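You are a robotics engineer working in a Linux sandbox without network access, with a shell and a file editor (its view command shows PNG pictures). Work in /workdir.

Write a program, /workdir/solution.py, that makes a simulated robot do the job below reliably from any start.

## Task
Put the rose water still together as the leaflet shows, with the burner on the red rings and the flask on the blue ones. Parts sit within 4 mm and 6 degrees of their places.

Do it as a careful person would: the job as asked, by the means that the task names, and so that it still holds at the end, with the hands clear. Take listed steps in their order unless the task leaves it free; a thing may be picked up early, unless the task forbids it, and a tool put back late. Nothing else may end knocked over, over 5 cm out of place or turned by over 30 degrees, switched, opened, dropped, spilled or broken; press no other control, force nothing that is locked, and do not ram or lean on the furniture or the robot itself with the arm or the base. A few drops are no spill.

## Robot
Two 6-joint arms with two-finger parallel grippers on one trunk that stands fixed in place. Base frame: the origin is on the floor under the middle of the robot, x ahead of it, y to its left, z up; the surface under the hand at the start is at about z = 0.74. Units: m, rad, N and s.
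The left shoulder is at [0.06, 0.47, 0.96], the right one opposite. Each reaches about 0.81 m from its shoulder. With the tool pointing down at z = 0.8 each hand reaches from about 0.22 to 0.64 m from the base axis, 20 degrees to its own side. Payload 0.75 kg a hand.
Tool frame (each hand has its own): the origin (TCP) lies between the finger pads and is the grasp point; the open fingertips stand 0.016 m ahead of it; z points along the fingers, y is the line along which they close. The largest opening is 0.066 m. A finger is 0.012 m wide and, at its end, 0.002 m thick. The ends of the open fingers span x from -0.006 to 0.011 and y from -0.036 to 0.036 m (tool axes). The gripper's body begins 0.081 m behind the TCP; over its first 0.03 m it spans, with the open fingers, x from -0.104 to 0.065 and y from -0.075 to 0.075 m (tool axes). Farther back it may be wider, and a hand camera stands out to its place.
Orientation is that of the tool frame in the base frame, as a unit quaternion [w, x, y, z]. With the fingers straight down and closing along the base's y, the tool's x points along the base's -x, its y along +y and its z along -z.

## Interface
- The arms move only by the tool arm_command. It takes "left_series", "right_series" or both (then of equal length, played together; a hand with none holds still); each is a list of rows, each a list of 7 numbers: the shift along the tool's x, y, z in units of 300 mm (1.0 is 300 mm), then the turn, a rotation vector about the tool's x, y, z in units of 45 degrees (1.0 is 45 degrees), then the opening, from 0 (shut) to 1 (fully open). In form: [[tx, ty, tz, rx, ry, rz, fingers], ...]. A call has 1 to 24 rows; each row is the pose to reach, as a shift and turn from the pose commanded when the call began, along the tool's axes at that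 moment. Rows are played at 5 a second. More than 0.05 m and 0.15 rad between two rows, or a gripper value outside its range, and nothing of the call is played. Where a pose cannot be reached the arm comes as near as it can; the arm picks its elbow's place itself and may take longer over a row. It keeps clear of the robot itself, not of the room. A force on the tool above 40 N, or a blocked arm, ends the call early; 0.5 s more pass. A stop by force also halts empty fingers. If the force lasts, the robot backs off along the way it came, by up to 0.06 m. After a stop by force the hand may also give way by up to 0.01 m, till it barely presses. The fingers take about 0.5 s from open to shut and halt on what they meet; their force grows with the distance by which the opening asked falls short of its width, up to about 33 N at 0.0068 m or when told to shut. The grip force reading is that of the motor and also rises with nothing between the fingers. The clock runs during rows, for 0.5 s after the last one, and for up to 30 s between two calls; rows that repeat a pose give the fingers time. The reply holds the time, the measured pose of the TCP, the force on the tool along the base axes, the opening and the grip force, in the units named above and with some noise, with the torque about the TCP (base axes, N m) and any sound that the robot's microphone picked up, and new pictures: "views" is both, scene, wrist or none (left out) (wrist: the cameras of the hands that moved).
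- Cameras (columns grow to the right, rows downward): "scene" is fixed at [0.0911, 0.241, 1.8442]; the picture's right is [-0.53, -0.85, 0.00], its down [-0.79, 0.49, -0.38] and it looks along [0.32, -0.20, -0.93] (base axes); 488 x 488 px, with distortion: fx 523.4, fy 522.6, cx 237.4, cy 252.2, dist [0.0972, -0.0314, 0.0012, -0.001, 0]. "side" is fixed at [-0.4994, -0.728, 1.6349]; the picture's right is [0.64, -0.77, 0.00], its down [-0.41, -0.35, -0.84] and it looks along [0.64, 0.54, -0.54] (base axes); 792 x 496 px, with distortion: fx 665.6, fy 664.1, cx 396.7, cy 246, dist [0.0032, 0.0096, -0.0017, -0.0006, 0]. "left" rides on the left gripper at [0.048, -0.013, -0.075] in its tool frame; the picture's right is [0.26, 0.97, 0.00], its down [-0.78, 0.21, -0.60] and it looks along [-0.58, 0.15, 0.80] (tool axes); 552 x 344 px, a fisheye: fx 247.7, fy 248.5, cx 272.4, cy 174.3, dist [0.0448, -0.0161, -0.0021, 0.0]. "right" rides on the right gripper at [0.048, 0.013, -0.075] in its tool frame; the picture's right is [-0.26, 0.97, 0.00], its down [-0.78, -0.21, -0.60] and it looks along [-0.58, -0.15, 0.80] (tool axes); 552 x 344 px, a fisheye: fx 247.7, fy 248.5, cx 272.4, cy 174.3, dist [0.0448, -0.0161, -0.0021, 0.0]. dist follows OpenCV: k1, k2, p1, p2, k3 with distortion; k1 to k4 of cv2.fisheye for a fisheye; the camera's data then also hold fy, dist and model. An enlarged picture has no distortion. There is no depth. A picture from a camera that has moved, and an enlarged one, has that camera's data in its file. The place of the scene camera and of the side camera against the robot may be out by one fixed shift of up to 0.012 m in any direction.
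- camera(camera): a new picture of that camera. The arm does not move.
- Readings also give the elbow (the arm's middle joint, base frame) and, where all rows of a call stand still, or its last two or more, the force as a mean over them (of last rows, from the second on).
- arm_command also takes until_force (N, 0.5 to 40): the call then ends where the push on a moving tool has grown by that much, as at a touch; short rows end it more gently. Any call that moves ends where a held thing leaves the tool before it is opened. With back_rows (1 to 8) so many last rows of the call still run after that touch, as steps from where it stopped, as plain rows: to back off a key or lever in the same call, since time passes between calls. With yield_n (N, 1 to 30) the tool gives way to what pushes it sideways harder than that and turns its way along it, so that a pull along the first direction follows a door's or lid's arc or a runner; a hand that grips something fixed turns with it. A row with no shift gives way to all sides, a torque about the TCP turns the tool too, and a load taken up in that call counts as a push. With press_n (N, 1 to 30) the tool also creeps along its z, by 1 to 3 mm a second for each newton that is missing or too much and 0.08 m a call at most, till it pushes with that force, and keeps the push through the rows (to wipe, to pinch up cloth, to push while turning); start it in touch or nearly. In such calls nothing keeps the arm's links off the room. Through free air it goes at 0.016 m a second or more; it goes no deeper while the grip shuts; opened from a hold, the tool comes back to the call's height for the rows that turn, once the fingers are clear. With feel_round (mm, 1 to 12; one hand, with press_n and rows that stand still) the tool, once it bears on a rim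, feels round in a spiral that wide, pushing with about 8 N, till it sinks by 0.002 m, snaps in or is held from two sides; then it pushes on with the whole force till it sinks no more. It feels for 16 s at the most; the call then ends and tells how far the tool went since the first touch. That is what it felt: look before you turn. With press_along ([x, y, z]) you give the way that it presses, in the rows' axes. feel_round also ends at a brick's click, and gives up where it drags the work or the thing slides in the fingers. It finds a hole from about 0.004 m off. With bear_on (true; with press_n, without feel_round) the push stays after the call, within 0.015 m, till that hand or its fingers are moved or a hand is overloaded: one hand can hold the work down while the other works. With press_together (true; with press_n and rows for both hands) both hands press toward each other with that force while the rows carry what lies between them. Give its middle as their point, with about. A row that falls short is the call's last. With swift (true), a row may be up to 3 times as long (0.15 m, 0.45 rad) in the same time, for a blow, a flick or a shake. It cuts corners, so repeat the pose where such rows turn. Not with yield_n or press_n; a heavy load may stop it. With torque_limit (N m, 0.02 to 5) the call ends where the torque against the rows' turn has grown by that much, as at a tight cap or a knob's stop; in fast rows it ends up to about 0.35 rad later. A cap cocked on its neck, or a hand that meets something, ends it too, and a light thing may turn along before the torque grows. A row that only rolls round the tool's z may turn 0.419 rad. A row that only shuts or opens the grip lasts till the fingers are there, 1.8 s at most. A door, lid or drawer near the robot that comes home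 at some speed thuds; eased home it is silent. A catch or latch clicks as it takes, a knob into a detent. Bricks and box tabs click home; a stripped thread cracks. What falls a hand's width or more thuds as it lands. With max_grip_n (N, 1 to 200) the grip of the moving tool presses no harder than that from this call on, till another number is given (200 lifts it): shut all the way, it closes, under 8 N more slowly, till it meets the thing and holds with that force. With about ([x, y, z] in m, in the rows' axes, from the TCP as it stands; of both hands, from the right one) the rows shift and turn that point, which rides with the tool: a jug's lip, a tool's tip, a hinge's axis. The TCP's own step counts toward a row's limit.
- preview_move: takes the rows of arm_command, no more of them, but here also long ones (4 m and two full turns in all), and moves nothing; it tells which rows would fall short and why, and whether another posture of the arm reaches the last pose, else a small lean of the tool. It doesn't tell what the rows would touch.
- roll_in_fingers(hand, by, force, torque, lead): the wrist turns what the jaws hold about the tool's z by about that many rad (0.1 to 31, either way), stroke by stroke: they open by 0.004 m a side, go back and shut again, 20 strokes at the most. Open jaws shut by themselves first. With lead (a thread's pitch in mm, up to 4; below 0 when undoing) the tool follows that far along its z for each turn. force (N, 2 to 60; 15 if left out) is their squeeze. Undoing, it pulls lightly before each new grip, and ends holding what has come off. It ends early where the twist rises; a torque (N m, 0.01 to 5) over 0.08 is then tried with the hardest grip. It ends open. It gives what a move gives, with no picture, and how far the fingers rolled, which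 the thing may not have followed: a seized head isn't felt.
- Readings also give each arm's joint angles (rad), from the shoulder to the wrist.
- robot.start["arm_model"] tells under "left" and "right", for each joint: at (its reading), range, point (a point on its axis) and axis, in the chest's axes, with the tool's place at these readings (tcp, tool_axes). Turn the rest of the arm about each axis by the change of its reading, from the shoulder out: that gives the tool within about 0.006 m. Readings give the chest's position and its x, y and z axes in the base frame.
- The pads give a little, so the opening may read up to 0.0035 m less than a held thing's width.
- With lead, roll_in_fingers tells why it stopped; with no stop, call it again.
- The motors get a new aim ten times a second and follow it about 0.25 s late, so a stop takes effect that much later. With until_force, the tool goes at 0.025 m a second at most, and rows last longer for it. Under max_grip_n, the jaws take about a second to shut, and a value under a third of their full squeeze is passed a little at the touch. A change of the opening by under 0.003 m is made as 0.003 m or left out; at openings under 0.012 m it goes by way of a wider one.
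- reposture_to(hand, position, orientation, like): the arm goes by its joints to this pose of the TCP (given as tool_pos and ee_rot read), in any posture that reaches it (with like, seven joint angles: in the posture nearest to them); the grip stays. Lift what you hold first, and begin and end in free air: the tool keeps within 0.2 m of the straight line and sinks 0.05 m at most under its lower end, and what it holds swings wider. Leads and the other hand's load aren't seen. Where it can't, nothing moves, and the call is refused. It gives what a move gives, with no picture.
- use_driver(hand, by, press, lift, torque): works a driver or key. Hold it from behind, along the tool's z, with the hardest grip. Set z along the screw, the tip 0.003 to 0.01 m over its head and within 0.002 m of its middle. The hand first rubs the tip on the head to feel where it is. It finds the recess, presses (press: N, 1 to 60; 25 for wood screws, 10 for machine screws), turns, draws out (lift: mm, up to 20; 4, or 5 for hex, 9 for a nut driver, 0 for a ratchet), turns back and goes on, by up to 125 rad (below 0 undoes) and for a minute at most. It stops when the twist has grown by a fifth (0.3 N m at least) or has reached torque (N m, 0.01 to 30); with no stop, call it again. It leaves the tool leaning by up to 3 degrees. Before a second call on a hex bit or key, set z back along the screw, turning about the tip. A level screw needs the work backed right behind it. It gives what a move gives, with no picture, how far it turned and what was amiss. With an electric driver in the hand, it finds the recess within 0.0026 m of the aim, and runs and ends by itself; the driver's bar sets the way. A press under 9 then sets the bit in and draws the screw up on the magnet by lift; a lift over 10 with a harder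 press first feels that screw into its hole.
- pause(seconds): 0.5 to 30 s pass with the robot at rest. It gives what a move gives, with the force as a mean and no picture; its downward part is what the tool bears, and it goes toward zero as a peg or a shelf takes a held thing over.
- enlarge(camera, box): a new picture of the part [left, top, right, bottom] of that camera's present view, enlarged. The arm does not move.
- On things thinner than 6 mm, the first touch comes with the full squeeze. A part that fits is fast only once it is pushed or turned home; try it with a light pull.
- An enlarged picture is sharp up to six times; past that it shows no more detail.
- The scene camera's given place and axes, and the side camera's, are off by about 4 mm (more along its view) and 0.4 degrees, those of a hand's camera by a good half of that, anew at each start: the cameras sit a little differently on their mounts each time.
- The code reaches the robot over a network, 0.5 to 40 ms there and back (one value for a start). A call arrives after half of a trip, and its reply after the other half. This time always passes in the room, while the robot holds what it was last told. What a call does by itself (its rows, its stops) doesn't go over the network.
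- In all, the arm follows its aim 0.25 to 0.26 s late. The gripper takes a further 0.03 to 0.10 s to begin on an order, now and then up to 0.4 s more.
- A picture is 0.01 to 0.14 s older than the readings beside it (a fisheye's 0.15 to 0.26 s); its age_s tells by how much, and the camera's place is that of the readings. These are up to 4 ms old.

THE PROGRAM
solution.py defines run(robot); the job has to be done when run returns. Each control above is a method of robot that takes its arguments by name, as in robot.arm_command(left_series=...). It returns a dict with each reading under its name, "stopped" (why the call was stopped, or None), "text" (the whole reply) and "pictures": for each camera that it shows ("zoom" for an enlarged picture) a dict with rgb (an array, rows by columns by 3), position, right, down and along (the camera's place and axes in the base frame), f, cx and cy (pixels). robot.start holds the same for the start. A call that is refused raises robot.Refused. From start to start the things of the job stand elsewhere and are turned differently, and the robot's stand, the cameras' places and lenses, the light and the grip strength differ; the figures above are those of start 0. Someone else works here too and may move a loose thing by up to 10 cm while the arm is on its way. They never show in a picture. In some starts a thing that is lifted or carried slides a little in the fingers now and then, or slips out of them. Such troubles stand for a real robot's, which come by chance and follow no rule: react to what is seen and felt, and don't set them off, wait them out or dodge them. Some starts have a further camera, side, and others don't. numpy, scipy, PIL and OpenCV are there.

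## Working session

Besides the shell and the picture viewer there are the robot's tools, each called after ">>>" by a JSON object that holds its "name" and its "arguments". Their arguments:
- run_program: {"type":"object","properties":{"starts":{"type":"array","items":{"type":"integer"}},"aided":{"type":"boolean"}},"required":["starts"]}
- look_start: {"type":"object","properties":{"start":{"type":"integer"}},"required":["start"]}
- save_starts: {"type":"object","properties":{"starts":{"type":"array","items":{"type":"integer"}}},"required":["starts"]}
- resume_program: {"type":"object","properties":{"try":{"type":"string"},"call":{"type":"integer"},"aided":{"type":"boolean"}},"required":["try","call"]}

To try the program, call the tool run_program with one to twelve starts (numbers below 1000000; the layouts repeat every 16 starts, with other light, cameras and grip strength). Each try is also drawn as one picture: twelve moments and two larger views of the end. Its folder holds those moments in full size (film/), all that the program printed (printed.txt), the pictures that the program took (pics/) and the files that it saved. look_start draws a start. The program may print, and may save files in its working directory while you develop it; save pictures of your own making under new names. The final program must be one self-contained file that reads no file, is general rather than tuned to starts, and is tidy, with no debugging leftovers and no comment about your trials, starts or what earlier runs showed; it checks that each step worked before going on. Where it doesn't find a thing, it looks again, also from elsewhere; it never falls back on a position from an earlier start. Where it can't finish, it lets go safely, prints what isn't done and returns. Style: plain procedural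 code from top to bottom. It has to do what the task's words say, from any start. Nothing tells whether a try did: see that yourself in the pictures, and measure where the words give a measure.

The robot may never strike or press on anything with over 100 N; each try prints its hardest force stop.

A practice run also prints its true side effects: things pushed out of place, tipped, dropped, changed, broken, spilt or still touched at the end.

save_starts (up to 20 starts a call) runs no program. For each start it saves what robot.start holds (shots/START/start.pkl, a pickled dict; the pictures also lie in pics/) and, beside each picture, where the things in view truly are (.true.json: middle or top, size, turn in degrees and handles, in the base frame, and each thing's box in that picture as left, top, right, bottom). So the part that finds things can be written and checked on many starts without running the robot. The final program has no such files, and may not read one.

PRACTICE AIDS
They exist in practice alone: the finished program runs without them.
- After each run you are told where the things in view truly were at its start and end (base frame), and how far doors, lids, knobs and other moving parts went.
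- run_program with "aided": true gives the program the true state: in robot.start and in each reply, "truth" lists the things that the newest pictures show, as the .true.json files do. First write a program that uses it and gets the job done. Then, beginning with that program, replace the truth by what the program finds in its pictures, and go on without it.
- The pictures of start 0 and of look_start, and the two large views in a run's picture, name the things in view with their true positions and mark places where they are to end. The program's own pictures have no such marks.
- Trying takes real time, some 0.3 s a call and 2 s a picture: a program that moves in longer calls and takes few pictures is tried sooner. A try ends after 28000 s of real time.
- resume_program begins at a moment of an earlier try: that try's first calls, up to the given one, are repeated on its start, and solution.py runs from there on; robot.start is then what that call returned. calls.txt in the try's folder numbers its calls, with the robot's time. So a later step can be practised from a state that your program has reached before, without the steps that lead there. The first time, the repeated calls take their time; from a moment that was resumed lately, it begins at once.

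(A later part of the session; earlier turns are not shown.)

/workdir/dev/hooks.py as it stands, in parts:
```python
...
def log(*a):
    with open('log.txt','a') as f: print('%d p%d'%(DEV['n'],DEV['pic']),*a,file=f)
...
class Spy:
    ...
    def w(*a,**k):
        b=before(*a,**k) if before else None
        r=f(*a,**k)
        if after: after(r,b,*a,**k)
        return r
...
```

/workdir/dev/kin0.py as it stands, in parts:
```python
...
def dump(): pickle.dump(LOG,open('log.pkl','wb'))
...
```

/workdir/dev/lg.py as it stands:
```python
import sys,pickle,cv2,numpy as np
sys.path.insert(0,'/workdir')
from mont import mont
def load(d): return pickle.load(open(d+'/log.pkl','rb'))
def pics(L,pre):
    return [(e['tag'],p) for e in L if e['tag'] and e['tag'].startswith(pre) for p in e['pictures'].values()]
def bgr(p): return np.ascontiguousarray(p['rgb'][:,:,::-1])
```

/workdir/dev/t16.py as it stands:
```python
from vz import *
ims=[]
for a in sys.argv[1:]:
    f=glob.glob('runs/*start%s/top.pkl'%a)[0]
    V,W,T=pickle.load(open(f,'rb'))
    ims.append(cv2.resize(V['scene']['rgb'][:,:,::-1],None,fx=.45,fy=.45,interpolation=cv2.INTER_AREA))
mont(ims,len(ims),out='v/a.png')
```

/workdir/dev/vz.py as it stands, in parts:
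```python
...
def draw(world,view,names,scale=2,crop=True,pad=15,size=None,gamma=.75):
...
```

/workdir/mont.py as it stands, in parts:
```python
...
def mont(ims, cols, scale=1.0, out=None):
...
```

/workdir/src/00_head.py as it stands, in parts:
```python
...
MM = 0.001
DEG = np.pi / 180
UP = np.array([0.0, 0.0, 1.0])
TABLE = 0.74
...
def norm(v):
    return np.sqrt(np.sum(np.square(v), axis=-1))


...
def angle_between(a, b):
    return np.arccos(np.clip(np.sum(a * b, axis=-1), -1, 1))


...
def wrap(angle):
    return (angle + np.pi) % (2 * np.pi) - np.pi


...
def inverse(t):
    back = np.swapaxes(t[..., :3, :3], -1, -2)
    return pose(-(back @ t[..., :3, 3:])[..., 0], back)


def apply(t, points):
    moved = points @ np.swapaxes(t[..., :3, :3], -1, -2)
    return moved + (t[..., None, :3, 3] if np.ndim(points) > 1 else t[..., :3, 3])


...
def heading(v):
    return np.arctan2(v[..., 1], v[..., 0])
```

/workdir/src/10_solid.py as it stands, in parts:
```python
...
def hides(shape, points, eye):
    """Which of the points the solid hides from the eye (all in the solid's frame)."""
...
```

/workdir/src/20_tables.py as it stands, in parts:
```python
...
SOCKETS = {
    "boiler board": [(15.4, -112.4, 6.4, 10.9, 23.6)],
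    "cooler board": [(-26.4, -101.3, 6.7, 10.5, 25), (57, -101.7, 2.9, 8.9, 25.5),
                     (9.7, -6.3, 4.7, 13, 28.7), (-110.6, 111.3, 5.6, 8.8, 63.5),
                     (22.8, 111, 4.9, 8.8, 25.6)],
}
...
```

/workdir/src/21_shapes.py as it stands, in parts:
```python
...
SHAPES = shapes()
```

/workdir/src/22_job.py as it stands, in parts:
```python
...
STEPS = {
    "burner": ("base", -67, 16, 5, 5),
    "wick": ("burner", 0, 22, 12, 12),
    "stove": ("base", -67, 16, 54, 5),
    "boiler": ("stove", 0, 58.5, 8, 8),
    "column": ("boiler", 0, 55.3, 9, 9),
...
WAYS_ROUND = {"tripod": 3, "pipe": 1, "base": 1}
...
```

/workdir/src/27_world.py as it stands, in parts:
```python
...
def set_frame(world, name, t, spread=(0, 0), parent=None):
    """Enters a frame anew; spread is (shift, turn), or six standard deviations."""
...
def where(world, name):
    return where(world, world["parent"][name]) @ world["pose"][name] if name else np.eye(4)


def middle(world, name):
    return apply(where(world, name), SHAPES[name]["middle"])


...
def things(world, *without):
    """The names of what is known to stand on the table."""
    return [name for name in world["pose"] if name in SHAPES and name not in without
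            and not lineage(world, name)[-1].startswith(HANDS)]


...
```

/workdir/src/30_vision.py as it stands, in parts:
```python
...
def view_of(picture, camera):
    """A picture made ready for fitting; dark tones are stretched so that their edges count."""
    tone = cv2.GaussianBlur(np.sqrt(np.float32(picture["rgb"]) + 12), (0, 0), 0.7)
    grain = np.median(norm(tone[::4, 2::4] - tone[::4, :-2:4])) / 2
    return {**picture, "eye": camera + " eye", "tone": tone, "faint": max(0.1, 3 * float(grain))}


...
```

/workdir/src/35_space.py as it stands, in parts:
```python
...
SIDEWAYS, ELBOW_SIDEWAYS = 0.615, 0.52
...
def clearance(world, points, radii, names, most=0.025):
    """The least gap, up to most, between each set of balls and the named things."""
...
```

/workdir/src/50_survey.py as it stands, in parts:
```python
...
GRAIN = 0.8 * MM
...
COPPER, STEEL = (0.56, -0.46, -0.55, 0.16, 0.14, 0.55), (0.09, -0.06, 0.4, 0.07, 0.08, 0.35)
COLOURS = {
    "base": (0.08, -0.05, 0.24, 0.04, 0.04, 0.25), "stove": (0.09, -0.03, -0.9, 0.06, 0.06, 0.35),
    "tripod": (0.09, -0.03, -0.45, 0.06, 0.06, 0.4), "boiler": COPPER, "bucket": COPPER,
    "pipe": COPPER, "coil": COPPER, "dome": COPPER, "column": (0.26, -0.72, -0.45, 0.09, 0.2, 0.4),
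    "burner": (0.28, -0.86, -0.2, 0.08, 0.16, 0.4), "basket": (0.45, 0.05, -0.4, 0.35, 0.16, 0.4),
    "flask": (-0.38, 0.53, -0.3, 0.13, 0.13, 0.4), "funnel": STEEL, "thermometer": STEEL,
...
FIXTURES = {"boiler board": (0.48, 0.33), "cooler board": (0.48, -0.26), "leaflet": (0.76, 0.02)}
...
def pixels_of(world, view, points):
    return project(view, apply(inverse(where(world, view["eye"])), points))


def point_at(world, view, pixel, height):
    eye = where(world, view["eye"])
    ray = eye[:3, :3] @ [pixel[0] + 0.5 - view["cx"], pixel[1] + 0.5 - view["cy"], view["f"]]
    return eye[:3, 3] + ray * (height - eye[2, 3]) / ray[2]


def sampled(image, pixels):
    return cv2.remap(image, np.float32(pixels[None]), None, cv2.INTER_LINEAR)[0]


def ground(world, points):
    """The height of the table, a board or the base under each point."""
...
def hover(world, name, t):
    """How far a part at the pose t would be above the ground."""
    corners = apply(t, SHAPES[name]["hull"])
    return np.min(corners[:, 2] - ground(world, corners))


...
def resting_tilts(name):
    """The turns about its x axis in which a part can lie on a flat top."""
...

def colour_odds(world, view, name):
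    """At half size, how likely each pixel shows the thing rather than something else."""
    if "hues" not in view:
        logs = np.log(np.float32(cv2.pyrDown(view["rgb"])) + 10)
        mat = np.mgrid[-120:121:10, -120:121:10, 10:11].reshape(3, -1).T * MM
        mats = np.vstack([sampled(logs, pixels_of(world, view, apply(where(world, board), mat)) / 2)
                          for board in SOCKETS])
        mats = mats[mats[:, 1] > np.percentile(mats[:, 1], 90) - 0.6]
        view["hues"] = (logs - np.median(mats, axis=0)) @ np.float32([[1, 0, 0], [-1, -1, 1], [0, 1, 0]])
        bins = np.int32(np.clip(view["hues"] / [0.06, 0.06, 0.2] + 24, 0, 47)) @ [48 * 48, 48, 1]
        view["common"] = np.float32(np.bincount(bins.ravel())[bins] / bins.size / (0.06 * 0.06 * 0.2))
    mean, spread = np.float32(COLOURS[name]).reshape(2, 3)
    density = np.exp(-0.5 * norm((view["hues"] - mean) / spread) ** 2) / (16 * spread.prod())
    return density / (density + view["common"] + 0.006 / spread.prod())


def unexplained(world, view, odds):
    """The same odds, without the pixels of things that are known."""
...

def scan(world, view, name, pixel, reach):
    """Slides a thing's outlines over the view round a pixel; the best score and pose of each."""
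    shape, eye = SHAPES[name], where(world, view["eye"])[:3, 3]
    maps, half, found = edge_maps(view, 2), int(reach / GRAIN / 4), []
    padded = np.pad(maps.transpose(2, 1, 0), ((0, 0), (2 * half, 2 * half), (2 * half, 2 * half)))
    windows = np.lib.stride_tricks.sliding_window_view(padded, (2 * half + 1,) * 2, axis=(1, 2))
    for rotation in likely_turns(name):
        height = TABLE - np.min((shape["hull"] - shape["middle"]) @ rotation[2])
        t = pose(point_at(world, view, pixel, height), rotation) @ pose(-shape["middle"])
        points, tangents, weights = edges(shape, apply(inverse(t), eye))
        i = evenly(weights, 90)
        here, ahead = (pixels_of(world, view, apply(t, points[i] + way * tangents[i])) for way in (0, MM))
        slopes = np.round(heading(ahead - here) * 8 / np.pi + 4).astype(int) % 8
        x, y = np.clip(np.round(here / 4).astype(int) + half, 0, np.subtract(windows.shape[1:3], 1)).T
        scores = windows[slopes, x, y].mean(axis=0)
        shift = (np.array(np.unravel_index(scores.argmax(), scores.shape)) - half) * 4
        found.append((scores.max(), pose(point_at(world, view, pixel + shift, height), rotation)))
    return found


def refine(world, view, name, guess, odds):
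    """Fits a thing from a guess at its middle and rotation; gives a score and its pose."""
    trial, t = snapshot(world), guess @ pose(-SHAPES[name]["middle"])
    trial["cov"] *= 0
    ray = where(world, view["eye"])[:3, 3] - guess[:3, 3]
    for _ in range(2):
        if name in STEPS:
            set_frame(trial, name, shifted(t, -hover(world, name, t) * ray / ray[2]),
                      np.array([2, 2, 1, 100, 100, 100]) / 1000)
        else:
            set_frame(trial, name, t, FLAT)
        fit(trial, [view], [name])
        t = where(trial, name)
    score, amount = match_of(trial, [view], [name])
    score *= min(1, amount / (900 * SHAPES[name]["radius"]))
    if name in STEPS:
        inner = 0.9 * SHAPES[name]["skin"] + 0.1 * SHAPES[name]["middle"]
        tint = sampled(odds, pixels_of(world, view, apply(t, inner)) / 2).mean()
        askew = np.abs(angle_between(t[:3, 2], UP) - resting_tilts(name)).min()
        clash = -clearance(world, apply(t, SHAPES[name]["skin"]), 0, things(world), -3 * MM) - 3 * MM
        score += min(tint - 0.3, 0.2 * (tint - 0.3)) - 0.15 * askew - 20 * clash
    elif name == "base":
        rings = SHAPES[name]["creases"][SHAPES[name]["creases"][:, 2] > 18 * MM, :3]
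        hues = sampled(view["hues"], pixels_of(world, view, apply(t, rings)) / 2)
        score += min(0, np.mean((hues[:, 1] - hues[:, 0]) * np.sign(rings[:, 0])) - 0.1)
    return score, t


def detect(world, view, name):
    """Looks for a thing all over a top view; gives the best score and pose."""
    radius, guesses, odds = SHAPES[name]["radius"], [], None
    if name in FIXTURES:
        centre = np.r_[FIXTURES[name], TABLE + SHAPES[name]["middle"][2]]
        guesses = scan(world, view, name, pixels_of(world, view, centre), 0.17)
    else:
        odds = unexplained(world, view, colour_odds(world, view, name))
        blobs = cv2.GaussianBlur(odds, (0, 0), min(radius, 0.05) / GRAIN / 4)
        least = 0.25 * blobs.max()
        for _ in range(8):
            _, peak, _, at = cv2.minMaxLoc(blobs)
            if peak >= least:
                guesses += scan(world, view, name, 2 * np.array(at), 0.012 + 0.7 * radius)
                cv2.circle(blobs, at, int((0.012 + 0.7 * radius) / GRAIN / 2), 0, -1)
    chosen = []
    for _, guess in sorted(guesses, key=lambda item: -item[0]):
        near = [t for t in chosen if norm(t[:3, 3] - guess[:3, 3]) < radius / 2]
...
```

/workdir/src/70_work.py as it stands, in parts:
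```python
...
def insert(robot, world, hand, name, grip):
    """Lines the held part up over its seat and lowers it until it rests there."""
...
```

View /workdir/v/a.png

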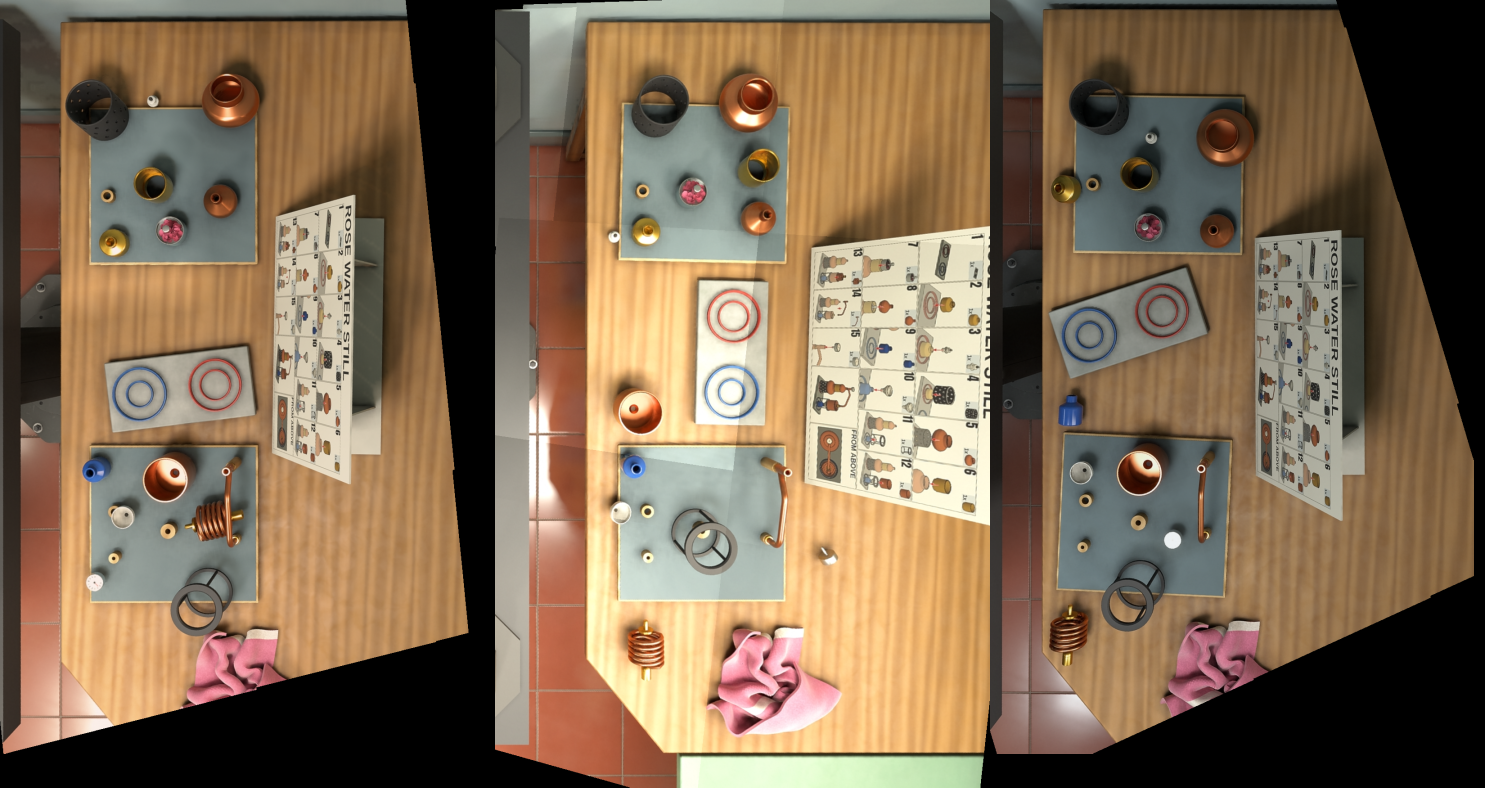

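```bash
cd /workdir && cat dev/ed.py && cat > /tmp/e.py <<'E'
import sys; sys.path.insert(0,'dev')
from ed import *
f='src/50_survey.py'
s=open(f).read()
a=s.index('def point_at'); b=s.index('def sampled')
s=s[:a]+'''def point_at(world, view, pixels, height):
    eye = where(world, view["eye"])
    rays = (pixels + 0.5 - [view["cx"], view["cy"]]) @ eye[:3, :2].T + view["f"] * eye[:3, 2]
    return eye[:3, 3] + rays * (height - eye[2, 3]) / rays[..., 2:]


'''+s[b:]
a=s.index('def colour_odds'); b=s.index('def scan')
s=s[:a]+'''def read_colours(world, view):
    """Gives a top view its hues at half size, and how common each of them is on the table."""
    logs = np.log(np.float32(cv2.pyrDown(view["rgb"])) + 10)
    mat = np.mgrid[-120:121:10, -120:121:10, 10:11].reshape(3, -1).T * MM
    mats = np.vstack([sampled(logs, pixels_of(world, view, apply(where(world, board), mat)) / 2)
                      for board in SOCKETS])
    mats = mats[mats[:, 1] > np.percentile(mats[:, 1], 90) - 0.6]
    hues = (logs - np.median(mats, axis=0)) @ np.float32([[1, 0, 0], [-1, -1, 1], [0, 1, 0]])
    spots = point_at(world, view, 2 * np.indices(hues.shape[1::-1]).T, TABLE)
    if "edge" not in world:
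        rows = np.abs(spots[:, 0, 1]) < 0.45
        wood = cv2.erode(np.uint8(hues[rows, :, 1] < -0.38), np.ones((9, 5)))
        world["edge"] = spots[rows][0, int(np.median(wood.argmax(axis=1))) - 2, 0]
    on_table = (spots[..., 0] > world["edge"] - 0.01) & (np.abs(spots[..., 1]) < SIDEWAYS)
    on_table &= logs[..., 1] > np.log(10.5)
    bins = np.int32(np.clip(hues / [0.06, 0.06, 0.2] + 24, 0, 47)) @ [48 * 48, 48, 1]
    common = np.bincount(bins[on_table], minlength=48 ** 3)[bins] / on_table.sum() / (0.06 * 0.06 * 0.2)
    view.update(hues=hues, spots=spots, common=np.float32(common), open=on_table)


def colour_odds(view, name):
    """How likely each pixel that is still unexplained shows the thing."""
    mean, spread = np.float32(COLOURS[name]).reshape(2, 3)
    density = np.exp(-0.5 * norm((view["hues"] - mean) / spread) ** 2) / (16 * spread.prod())
    return view["open"] * density / (density + view["common"] + 0.006 / spread.prod())


def covered(world, view, name):
    """A window of a top view at half size, and the pixels in it that a thing covers."""
    t = where(world, name)
    pixels = pixels_of(world, view, apply(t, SHAPES[name]["hull"]))[:, ::-1] / 2
    low = np.clip(pixels.min(axis=0) - 8, 0, np.subtract(view["open"].shape, 2))
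    window = tuple(map(slice, np.int32(low), np.int32(np.maximum(pixels.max(axis=0) + 8, low + 2))))
    spots = apply(inverse(t), view["spots"][window].reshape(-1, 3))
    hidden = hides(SHAPES[name], spots, apply(inverse(t), where(world, view["eye"])[:3, 3]))
    return window, hidden.reshape(view["open"][window].shape)


'''+s[b:]
a=s.index('    if name in STEPS:\n        inner'); b=s.index('    elif name == "base":\n        rings')
s=s[:a]+'''    if name in STEPS:
        window, inside = covered(trial, view, name)
        around = cv2.distanceTransform(np.uint8(~inside), cv2.DIST_L2, 3)
        tint, spill = (odds[window][some].sum() / max(1, some.sum())
                       for some in (inside, (around > 1) & (around < 6)))
        tilt = angle_between(t[:3, 2], UP)
        askew = np.abs(tilt - resting_tilts(name)).min()
        clash = -clearance(world, apply(t, SHAPES[name]["skin"]), 0, things(world), -3 * MM) - 3 * MM
        FEAT.append((score,tint,spill,tilt,askew,clash,hover(world,name,t)))
        score += 0.4 * (tint - spill) - 0.15 * askew - 0.04 * tilt - 20 * clash
'''+s[b:]
s=s.replace('''        odds = unexplained(world, view, colour_odds(world, view, name))
        blobs = cv2.GaussianBlur(odds, (0, 0), min(radius, 0.05) / GRAIN / 4)
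''','''        odds, size = colour_odds(view, name), min(radius, 0.05) / GRAIN / 4
        blobs = cv2.GaussianBlur(odds, (0, 0), size) - 0.9 * cv2.GaussianBlur(odds, (0, 0), 2.5 * size)
''')
s=s.replace('''"pipe": COPPER, "coil": COPPER, "dome": COPPER,''','''"dome": COPPER, "pipe": COPPER, "coil": COPPER,''')
open(f,'w').write(s)
E
python /tmp/e.py; cat > dev/t15.py <<'E'
from vz import *
_r=refine; R=[]; FEAT=[]
def refine(*a): R.append(_r(*a)); return R[-1]
def centre(k,t): c=apply(t,SHAPES[k]['hull']); return (c.min(0)+c.max(0))/2
def one(f):
    V,W,T=pickle.load(open(f,'rb')); w=W['scene']; v=view_of(V['scene'],'scene top'); t0=time.time(); o=f[14:17]; S={}; C={}
    for k in [*FIXTURES,*COLOURS]:
        if k=='base': read_colours(w,v); win,m=covered(w,v,'leaflet'); v['open'][win]&=~m
        R.clear(); FEAT.clear(); s,t=detect(w,v,k); set_frame(w,k,t); C[k]=(list(R),list(FEAT))
        if k in STEPS: win,m=covered(w,v,k); v['open'][win]&=~m
        s2=max([r[0] for r in R if norm(apply(r[1],SHAPES[k]['middle'])-middle(w,k))>.012 or r[1][:3,2]@t[:3,2]<.8]+[0]); S[k]=(s,s2)
    E={k:(centre(k,where(w,k))-T[k]['centre'])*1e3 for k in S if k in T}; m=np.median(list(E.values()),0); o+=' edge %.3f off %s'%(w['edge'],m.round())
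    for k,e in E.items():
        e=e-m; t=where(w,k); tt=T[k]; tl=angle_between(t[:3,2],UP)/DEG; ye=wrap((heading(t[:3,0])-tt['yaw']*DEG)*WAYS_ROUND.get(k,1))/DEG/WAYS_ROUND.get(k,1)
        if norm(e)>7 or abs(tl-tt['tilt'])>7 or (k in (*WAYS_ROUND,*FIXTURES) and abs(ye)>4): o+=' | %s %.2f e%s tilt %.0f/%d y%.0f'%(k,S[k][0],e.round(),tl,tt['tilt'],ye)
    pickle.dump((w,C,m),open(f[:-7]+'world.pkl','wb'))
    return o+' t%.0f'%(time.time()-t0),S
import vz; vz.refine=refine; vz.FEAT=FEAT
if __name__=='__main__':
    import multiprocessing as mp
    A=mp.Pool(2).map(one,[f for f in sorted(glob.glob('runs/*/top.pkl')) if len(sys.argv)<2 or any('start%s/'%a in f for a in sys.argv[1:])],1)
    for o,S in A: print(o)
    for k in S: x=np.array([a[1][k] for a in A]); print('%s %.2f/%.2f (2nd %.2f, gap %.2f);'%(k,x[:,0].min(),x[:,0].mean(),x[:,1].max(),(x[:,0]-x[:,1]).min()),end=' ')
E
python dev/t15.py
```

```text
def sub(f,a,b):
    s=open(f).read(); assert a in s,(f,a); open(f,'w').write(s.replace(a,b))
def cut(f,a,b,new):
    s=open(f).read(); i=s.index(a); j=s.index(b,i+1) if b else len(s); open(f,'w').write(s[:i]+new+s[j:])
99/ edge 0.330 off [-2. 10.  0.] | bucket 0.55 e[-1.  7.  5.] tilt 10/0 y178 | coil 0.72 e[-0.  8. -0.] tilt 90/90 y-0 | thermometer 0.54 e[ -71. -130.    0.] tilt 58/90 y-37 t48
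100 edge 0.594 off [245.  66.  -0.] | boiler board 0.53 e[-244.  -56.    0.] tilt 0/0 y1 | cooler board 0.51 e[-241.  -51.    1.] tilt 0/0 y-1 | base 0.42 e[-108.  -17.    0.] tilt 0/0 y-178 | stove 0.60 e[ 275. -345.   10.] tilt 119/0 y5 | tripod -0.10 e[ 79. 631.   1.] tilt 108/0 y-44 | boiler 0.68 e[-245.  -53.    1.] tilt 1/0 y-92 | bucket 0.12 e[10. 75. -6.] tilt 93/0 y-90 | dome 0.53 e[-66.  77. -10.] tilt 105/0 y-68 | pipe 0.44 e[ 73. 421. -14.] tilt 2/0 y170 | coil 0.26 e[343. 617. -14.] tilt 67/0 y-110 | column 0.43 e[78.  0. -3.] tilt 105/0 y121 | burner 0.67 e[266. 169.  -2.] tilt 95/0 y88 | basket 0.42 e[ -61. -815.   -9.] tilt 66/0 y-27 | flask 0.33 e[161. 197.  25.] tilt 153/90 y-72 | funnel 0.59 e[ -43. -189.    3.] tilt 76/0 y-173 | thermometer 0.55 e[-17. 557.  -8.] tilt 103/0 y-5 | wick 0.48 e[   0. -229.    1.] tilt 161/0 y152 t47
101 edge 0.247 off [11.  7.  0.] | tripod 0.97 e[-1.  0.  2.] tilt 1/0 y7 | pipe 0.64 e[206. 101. -12.] tilt 2/0 y-80 | thermometer 0.94 e[-1. -0.  1.] tilt 11/0 y-91 | wick 0.37 e[  -7. -838.    5.] tilt 144/70 y-152 t52
103 edge 0.580 off [158. -19.  -1.] | boiler board 0.66 e[-169.    0.    1.] tilt 0/0 y-0 | cooler board 0.49 e[-168.    8.    2.] tilt 0/0 y-0 | base 0.44 e[-75. -51.   0.] tilt 0/0 y-106 | stove 0.47 e[  19. -856.    4.] tilt 1/12 y-124 | tripod 0.49 e[-164.    4.   10.] tilt 14/0 y-35 | boiler 0.61 e[-171.    0.    2.] tilt 2/0 y11 | bucket 0.25 e[ 42. -29.  -0.] tilt 102/0 y-1 | dome 0.40 e[ -24. -395.   -9.] tilt 74/0 y56 | pipe 0.81 e[-168.    6.   -4.] tilt 1/0 y-0 | coil 0.40 e[ 47. 819.   0.] tilt 22/0 y-1 | column 0.41 e[ 238. -184.   -5.] tilt 97/0 y42 | burner 0.69 e[ 195. -246.   -1.] tilt 97/0 y116 | basket 0.61 e[   0. -760.   -9.] tilt 73/0 y95 | flask 0.39 e[125. 274. -11.] tilt 75/0 y123 |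 funnel 0.52 e[188.  81.  19.] tilt 100/0 y54 | thermometer 0.49 e[-19. 300.   8.] tilt 56/0 y-155 | wick 0.45 e[ 178. -287.   -9.] tilt 28/0 y-54 t48
105 edge 0.382 off [-0.  9.  1.] | bucket 0.66 e[131. 404.   3.] tilt 87/0 y93 | dome 0.47 e[-116. -397.    1.] tilt 9/0 y127 | pipe 1.00 e[-4. -3. -5.] tilt 1/0 y1 | coil 0.49 e[122. 796.  29.] tilt 16/90 y-169 | column 0.26 e[  18. -484.    3.] tilt 5/0 y-110 | burner 0.49 e[130.  24.  10.] tilt 138/18 y-24 | flask 0.37 e[140. 319.  17.] tilt 157/90 y45 | funnel 0.51 e[ 268. -270.   -9.] tilt 66/0 y-107 | thermometer 0.73 e[-3. -2.  1.] tilt 21/0 y-98 | wick 0.58 e[ 179. -853.  -10.] tilt 176/0 y-7 t49
106 edge 0.652 off [124.  -1.   0.] | boiler board 0.57 e[-130.   -5.   -0.] tilt 0/0 y-1 | cooler board 0.45 e[-129.    0.    1.] tilt 0/0 y-1 | base 0.46 e[ 0. 45. -0.] tilt 0/0 y162 | stove 0.52 e[ 135. -792.    0.] tilt 7/0 y22 | tripod 0.90 e[-131.   -0.   -0.] tilt 1/1 y-1 | boiler 0.79 e[-129.   -4.    0.] tilt 1/0 y-155 | bucket 0.49 e[-45.  13.   4.] tilt 93/0 y-90 | dome 0.81 e[-130.   -4.    0.] tilt 1/0 y53 | pipe 0.97 e[-129.   -2.   -4.] tilt 1/0 y0 | coil 0.21 e[ 83. 549. -13.] tilt 26/0 y-174 | column 0.32 e[ 110. -125.   -7.] tilt 85/0 y-75 | burner 0.20 e[409. 328.  -1.] tilt 65/0 y171 | basket 0.50 e[ -1. 151.   4.] tilt 124/0 y-132 | flask 0.60 e[ 40. 225.   8.] tilt 160/0 y-64 | funnel 0.52 e[167. 422. -11.] tilt 7/0 y89 | thermometer 0.53 e[210. 453.  18.] tilt 19/21 y49 | wick 0.54 e[ 114. -318.    6.] tilt 13/0 y-123 t48
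108 edge 0.425 off [ 8. -9.  0.] | burner 0.34 e[602.  94.  -2.] tilt 78/0 y132 | flask 0.57 e[108.  69.  14.] tilt 166/18 y58 | funnel 0.59 e[130. 161.   9.] tilt 29/0 y-114 | wick 0.58 e[621.   5.  -0.] tilt 34/0 y97 t48
109 edge 0.489 off [-2. -2.  1.] | stove 0.65 e[ 245. -549.   11.] tilt 92/12 y-105 | tripod 0.40 e[ 87. 499.  12.] tilt 9/0 y47 | pipe 0.66 e[145.  60. -10.] tilt 7/0 y-93 | coil 0.49 e[-8.  2.  0.] tilt 175/0 y-103 | burner 0.55 e[ 189. -570.   11.] tilt 137/27 y82 | basket 0.59 e[  26. -281.    7.] tilt 173/0 y-18 | flask 0.63 e[146. 258.   8.] tilt 167/0 y-58 | funnel 0.69 e[114. 379.   8.] tilt 76/0 y-127 | thermometer 0.46 e[259. 600.   1.] tilt 60/0 y51 | wick 0.37 e[-168. -717.   -6.] tilt 88/0 y97 t49
14/ edge 0.302 off [11. -7.  0.] | tripod 0.84 e[ 0. -8.  9.] tilt 13/0 y6 | pipe 0.56 e[152. 396. -17.] tilt 8/0 y106 | coil 0.59 e[-3.  2. -0.] tilt 173/0 y-43 | burner 0.84 e[ 2. -4.  0.] tilt 179/0 y124 | thermometer 0.57 e[369. 443.   1.] tilt 16/0 y132 t51
96/ edge 0.257 off [-4.  9.  0.] | coil 0.47 e[-5. -3. -1.] tilt 16/0 y92 | burner 0.82 e[ 2. -3.  0.] tilt 178/0 y-47 | wick 0.43 e[ 144. -798.  -15.] tilt 72/0 y96 t50
97/ edge 0.292 off [-3. -3.  0.] | tripod 0.53 e[359. 588.   0.] tilt 69/0 y-54 | flask 0.62 e[184. 161.  24.] tilt 159/91 y53 | thermometer 0.98 e[3. 1. 1.] tilt 12/0 y-75 | wick 0.44 e[ 271. -986.   -5.] tilt 93/0 y98 t53
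98/ edge 0.250 off [13. -8.  0.] | stove 0.85 e[ 3. -4.  9.] tilt 12/12 y147 t51
boiler board 0.44/0.56 (2nd 0.50, gap 0.01); cooler board 0.45/0.54 (2nd 0.28, gap 0.21); leaflet 0.28/0.42 (2nd 0.30, gap 0.04); base 0.42/0.59 (2nd 0.49, gap 0.02); stove 0.47/0.85 (2nd 0.98, gap 0.02); tripod -0.10/0.77 (2nd 0.67, gap -0.10); boiler 0.61/0.79 (2nd 0.54, gap 0.10); bucket 0.12/0.64 (2nd 0.60, gap 0.04); dome 0.40/0.85 (2nd 0.81, gap 0.03); pipe 0.44/0.81 (2nd 0.86, gap 0.03); coil 0.21/0.55 (2nd 0.67, gap 0.01); column 0.26/0.72 (2nd 0.64, gap 0.02); burner 0.20/0.70 (2nd 0.85, gap 0.01); basket 0.42/0.75 (2nd 0.76, gap 0.04); flask 0.33/0.69 (2nd 1.05, gap 0.00); funnel 0.51/0.70 (2nd 0.69, gap 0.01); thermometer 0.46/0.74 (2nd 0.94, gap 0.02); wick 0.37/0.59 (2nd 0.82, gap 0.00); 
```

```bash
cd /workdir && cat > dev/t17.py <<'E'
from vz import *
for f in sorted(glob.glob('runs/*/top.pkl')):
    V,W,T=pickle.load(open(f,'rb')); w,C,m=pickle.load(open(f[:-7]+'world.pkl','rb')); v=view_of(V['scene'],'scene top'); read_colours(w,v)
    sp=v['spots']; bx=where(w,'boiler board')[0,3]
    sel=(np.abs(sp[...,0]-bx)<.15)&(np.abs(sp[...,1])<.56); g=ground(w,sp[sel])<TABLE+.001
    o='%s wood %s sd %s'%(f[14:17],np.median(v['hues'][sel][g],0),np.diff(np.percentile(v['hues'][sel][g],[25,75],axis=0),axis=0)[0]/1.35)
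    win,mm=covered(w,v,'boiler'); o+=' boiler %s'%np.median(v['hues'][win][mm],0)
    sel=(np.abs(sp[...,0]-bx+.24)<.01)&(sp[...,1]<-.15)&(sp[...,1]>-.5); o+=' floor %s'%np.median(v['hues'][sel],0)
    print(o,'%.3f %.3f'%(bx,where(w,'cooler board')[0,3]))
E
python dev/t17.py; python dev/t16.py 100 103 106
```

```text
99/ wood [ 0.31 -0.32  0.05] sd [0.1  0.09 0.33] boiler [ 0.56 -0.46 -0.72] floor [ 0.61 -0.24 -0.49] 0.488 0.483
100 wood [ 0.3  -0.3   0.01] sd [0.08 0.1  0.27] boiler [ 0.55 -0.45 -0.74] floor [ 0.39 -0.13 -0.44] 0.421 0.445
101 wood [ 0.35 -0.36  0.  ] sd [0.03 0.08 0.2 ] boiler [ 0.6  -0.46 -0.76] floor [ 0.56 -0.17 -0.28] 0.432 0.430
103 wood [ 0.32 -0.31  0.07] sd [0.05 0.23 0.27] boiler [ 0.57 -0.45 -0.79] floor [ 0.5  -0.14 -0.54] 0.427 0.428
105 wood [ 0.36 -0.35  0.06] sd [0.02 0.05 0.21] boiler [ 0.6  -0.46 -0.72] floor [ 0.52 -0.14 -0.31] 0.441 0.417
106 wood [ 0.31 -0.34  0.09] sd [0.06 0.07 0.2 ] boiler [ 0.55 -0.44 -0.84] floor [ 0.51 -0.16 -0.57] 0.527 0.532
108 wood [ 0.34 -0.37  0.09] sd [0.04 0.08 0.28] boiler [ 0.57 -0.46 -0.64] floor [ 0.56 -0.18 -0.63] 0.497 0.496
109 wood [ 0.33 -0.35  0.04] sd [0.03 0.08 0.16] boiler [ 0.54 -0.44 -0.76] floor [ 0.29 -0.07  0.05] 0.535 0.524
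14/ wood [ 0.35 -0.37  0.07] sd [0.05 0.08 0.21] boiler [ 0.61 -0.48 -0.7 ] floor [ 0.56 -0.18 -0.82] 0.450 0.443
96/ wood [ 0.36 -0.36 -0.05] sd [0.04 0.07 0.28] boiler [ 0.59 -0.46 -0.8 ] floor [ 0.54 -0.17 -0.32] 0.434 0.434
97/ wood [ 0.31 -0.38  0.02] sd [0.12 0.16 0.23] boiler [ 0.53 -0.46 -0.57] floor [ 0.21 -0.05 -0.35] 0.427 0.438
98/ wood [ 0.34 -0.36  0.03] sd [0.02 0.05 0.24] boiler [ 0.59 -0.48 -0.71] floor [ 0.56 -0.21 -0.29] 0.451 0.452
```

```bash
cd /workdir && sed -i 's/np.uint8(hues\[rows, :, 1\] < -0.38)/np.uint8(hues[rows] @ [0.5, 1, 0] < -0.08)/' src/50_survey.py && python dev/t15.py
```

```text
99/ edge 0.280 off [-2. 10.  0.] | bucket 0.57 e[-1.  7.  5.] tilt 9/0 y178 | coil 0.73 e[-0.  8. -1.] tilt 90/90 y-0 | thermometer 0.55 e[ -71. -130.    0.] tilt 58/90 y-37 t54
100 edge 0.236 off [ 2. 14.  0.] | coil 0.49 e[ 1. -6. -0.] tilt 12/0 y-103 | burner 0.74 e[-1. -4.  0.] tilt 179/0 y-42 | thermometer 1.13 e[1. 0. 1.] tilt 13/0 y-28 | wick 0.42 e[  169. -1049.    -5.] tilt 72/0 y53 t54
101 edge 0.246 off [11.  7.  0.] | tripod 0.97 e[-1.  0.  2.] tilt 1/0 y7 | pipe 0.64 e[206. 101. -12.] tilt 2/0 y-80 | thermometer 0.94 e[-1. -0.  1.] tilt 11/0 y-91 | wick 0.37 e[  -7. -838.    5.] tilt 144/70 y-152 t58
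103 edge 0.225 off [-10. -13.   1.] | tripod 0.66 e[ 3. -2.  9.] tilt 15/0 y-35 | pipe 0.59 e[196. 378. -19.] tilt 8/0 y-78 | coil 0.55 e[  1.   3. -11.] tilt 164/0 y-12 | column 0.51 e[0. 0. 6.] tilt 15/0 y30 | burner 0.86 e[-1. -1.  4.] tilt 23/0 y57 | thermometer 1.14 e[-1.  2.  0.] tilt 9/0 y-175 t58
105 edge 0.233 off [-1.  9.  0.] | bucket 0.66 e[131. 404.   3.] tilt 87/0 y93 | dome 0.59 e[-259. -714.  -11.] tilt 86/0 y127 | coil 0.55 e[ -1. 772.  18.] tilt 19/90 y-123 | burner 0.81 e[ 6. -1.  5.] tilt 161/18 y163 | thermometer 0.74 e[-2. -2.  1.] tilt 21/0 y-98 | wick 0.52 e[ 179. -853.   -9.] tilt 173/0 y-8 t51
106 edge 0.326 off [-6. -2.  0.] | burner 0.79 e[-1. -4.  0.] tilt 179/0 y-114 | funnel 0.81 e[1. 1. 0.] tilt 14/0 y151 | wick 0.48 e[ 249. -249.  -12.] tilt 53/0 y-7 t51
108 edge 0.287 off [ 8. -9.  0.] | wick 0.42 e[618.  29.   1.] tilt 15/0 y167 t46
109 edge 0.329 off [-4. -2.  1.] | tripod 0.71 e[-4. -9. 10.] tilt 17/0 y-17 | bucket 0.70 e[ 0. -3.  3.] tilt 7/0 y25 | coil 0.50 e[-5.  2.  0.] tilt 175/0 y-103 | thermometer 0.97 e[-3. -2.  1.] tilt 11/0 y36 | wick 0.43 e[   2. -769.  -15.] tilt 70/0 y79 t47
14/ edge 0.242 off [11. -7.  0.] | pipe 0.55 e[152. 395. -17.] tilt 8/0 y106 | coil 0.59 e[-3.  2. -0.] tilt 173/0 y-43 | burner 0.84 e[ 2. -4. -0.] tilt 180/0 y-81 | basket 0.71 e[2. 5. 3.] tilt 26/0 y-133 | thermometer 0.56 e[369. 443.   1.] tilt 16/0 y132 t48
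96/ edge 0.230 off [-4.  9.  0.] | pipe 0.47 e[278. 392.  -8.] tilt 8/0 y169 | coil 0.47 e[-5. -3. -1.] tilt 16/0 y92 | burner 0.82 e[ 2. -3.  0.] tilt 178/0 y-47 | wick 0.43 e[ 144. -798.  -15.] tilt 72/0 y96 t48
97/ edge 0.231 off [-3. -4.  0.] | tripod 0.53 e[359. 589.  -0.] tilt 69/0 y-54 | thermometer 0.98 e[3. 2. 1.] tilt 12/0 y-75 t52
98/ edge 0.247 off [13. -8.  0.] | stove 0.85 e[ 3. -4.  9.] tilt 12/12 y147 t52
boiler board 0.44/0.56 (2nd 0.50, gap 0.01); cooler board 0.45/0.54 (2nd 0.28, gap 0.21); leaflet 0.28/0.42 (2nd 0.30, gap 0.04); base 0.51/0.64 (2nd 0.49, gap 0.10); stove 0.84/1.02 (2nd 0.99, gap 0.02); tripod 0.53/0.94 (2nd 0.67, gap 0.07); boiler 0.69/0.83 (2nd 0.54, gap 0.21); bucket 0.57/0.77 (2nd 0.60, gap 0.06); dome 0.59/0.96 (2nd 0.82, gap 0.07); pipe 0.47/0.82 (2nd 0.66, gap 0.03); coil 0.47/0.63 (2nd 0.67, gap 0.01); column 0.51/0.87 (2nd 0.64, gap 0.10); burner 0.74/0.87 (2nd 0.90, gap 0.04); basket 0.71/0.84 (2nd 0.76, gap 0.09); flask 0.86/0.95 (2nd 1.05, gap 0.03); funnel 0.72/0.84 (2nd 0.69, gap 0.06); thermometer 0.55/0.93 (2nd 0.97, gap 0.10); wick 0.37/0.65 (2nd 0.82, gap 0.01); 
```

```bash
cd /workdir && cat > dev/t18.py <<'E'
from vz import *
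ims=[]
for a in sys.argv[2:]:
    st,ks=a.split(':'); f=glob.glob('runs/*start%s/top.pkl'%st)[0]
    V,W,T=pickle.load(open(f,'rb')); w,C,m=pickle.load(open(f[:-7]+'world.pkl','rb')); v=view_of(V['scene'],'scene top'); read_colours(w,v)
    full=draw(w,v,things(w),scale=2,crop=False)
    for k in ks.split(','):
        if k=='all': ims.append(cv2.resize(full,None,fx=.3,fy=.3,interpolation=cv2.INTER_AREA)); continue
        x,y=pixels_of(w,v,np.array(T[k]['centre'])+m*MM).astype(int); r=int(SHAPES[k]['radius']/GRAIN*1.2+15)
        od=cv2.resize(np.uint8(255*colour_odds(v,k)),None,fx=2,fy=2)
        im=np.hstack([cv2.resize(full[max(0,2*(y-r)):2*(y+r),max(0,2*(x-r)):2*(x+r)],(220,220),interpolation=cv2.INTER_AREA),cv2.resize(np.dstack([od[max(0,y-r):y+r,max(0,x-r):x+r]]*3),(110,220))])
        cv2.putText(im,st+k,(3,14),0,.45,(0,255,255)); ims.append(im)
mont(ims,int(sys.argv[1]),out='v/a.png')
E
python dev/t18.py 4 99:thermometer 100:coil,burner,wick 101:pipe,wick 103:tripod,pipe,column 105:bucket,wick 106:wick 109:tripod,coil 14:thermometer 97:tripod
```

```text
(no output)
```

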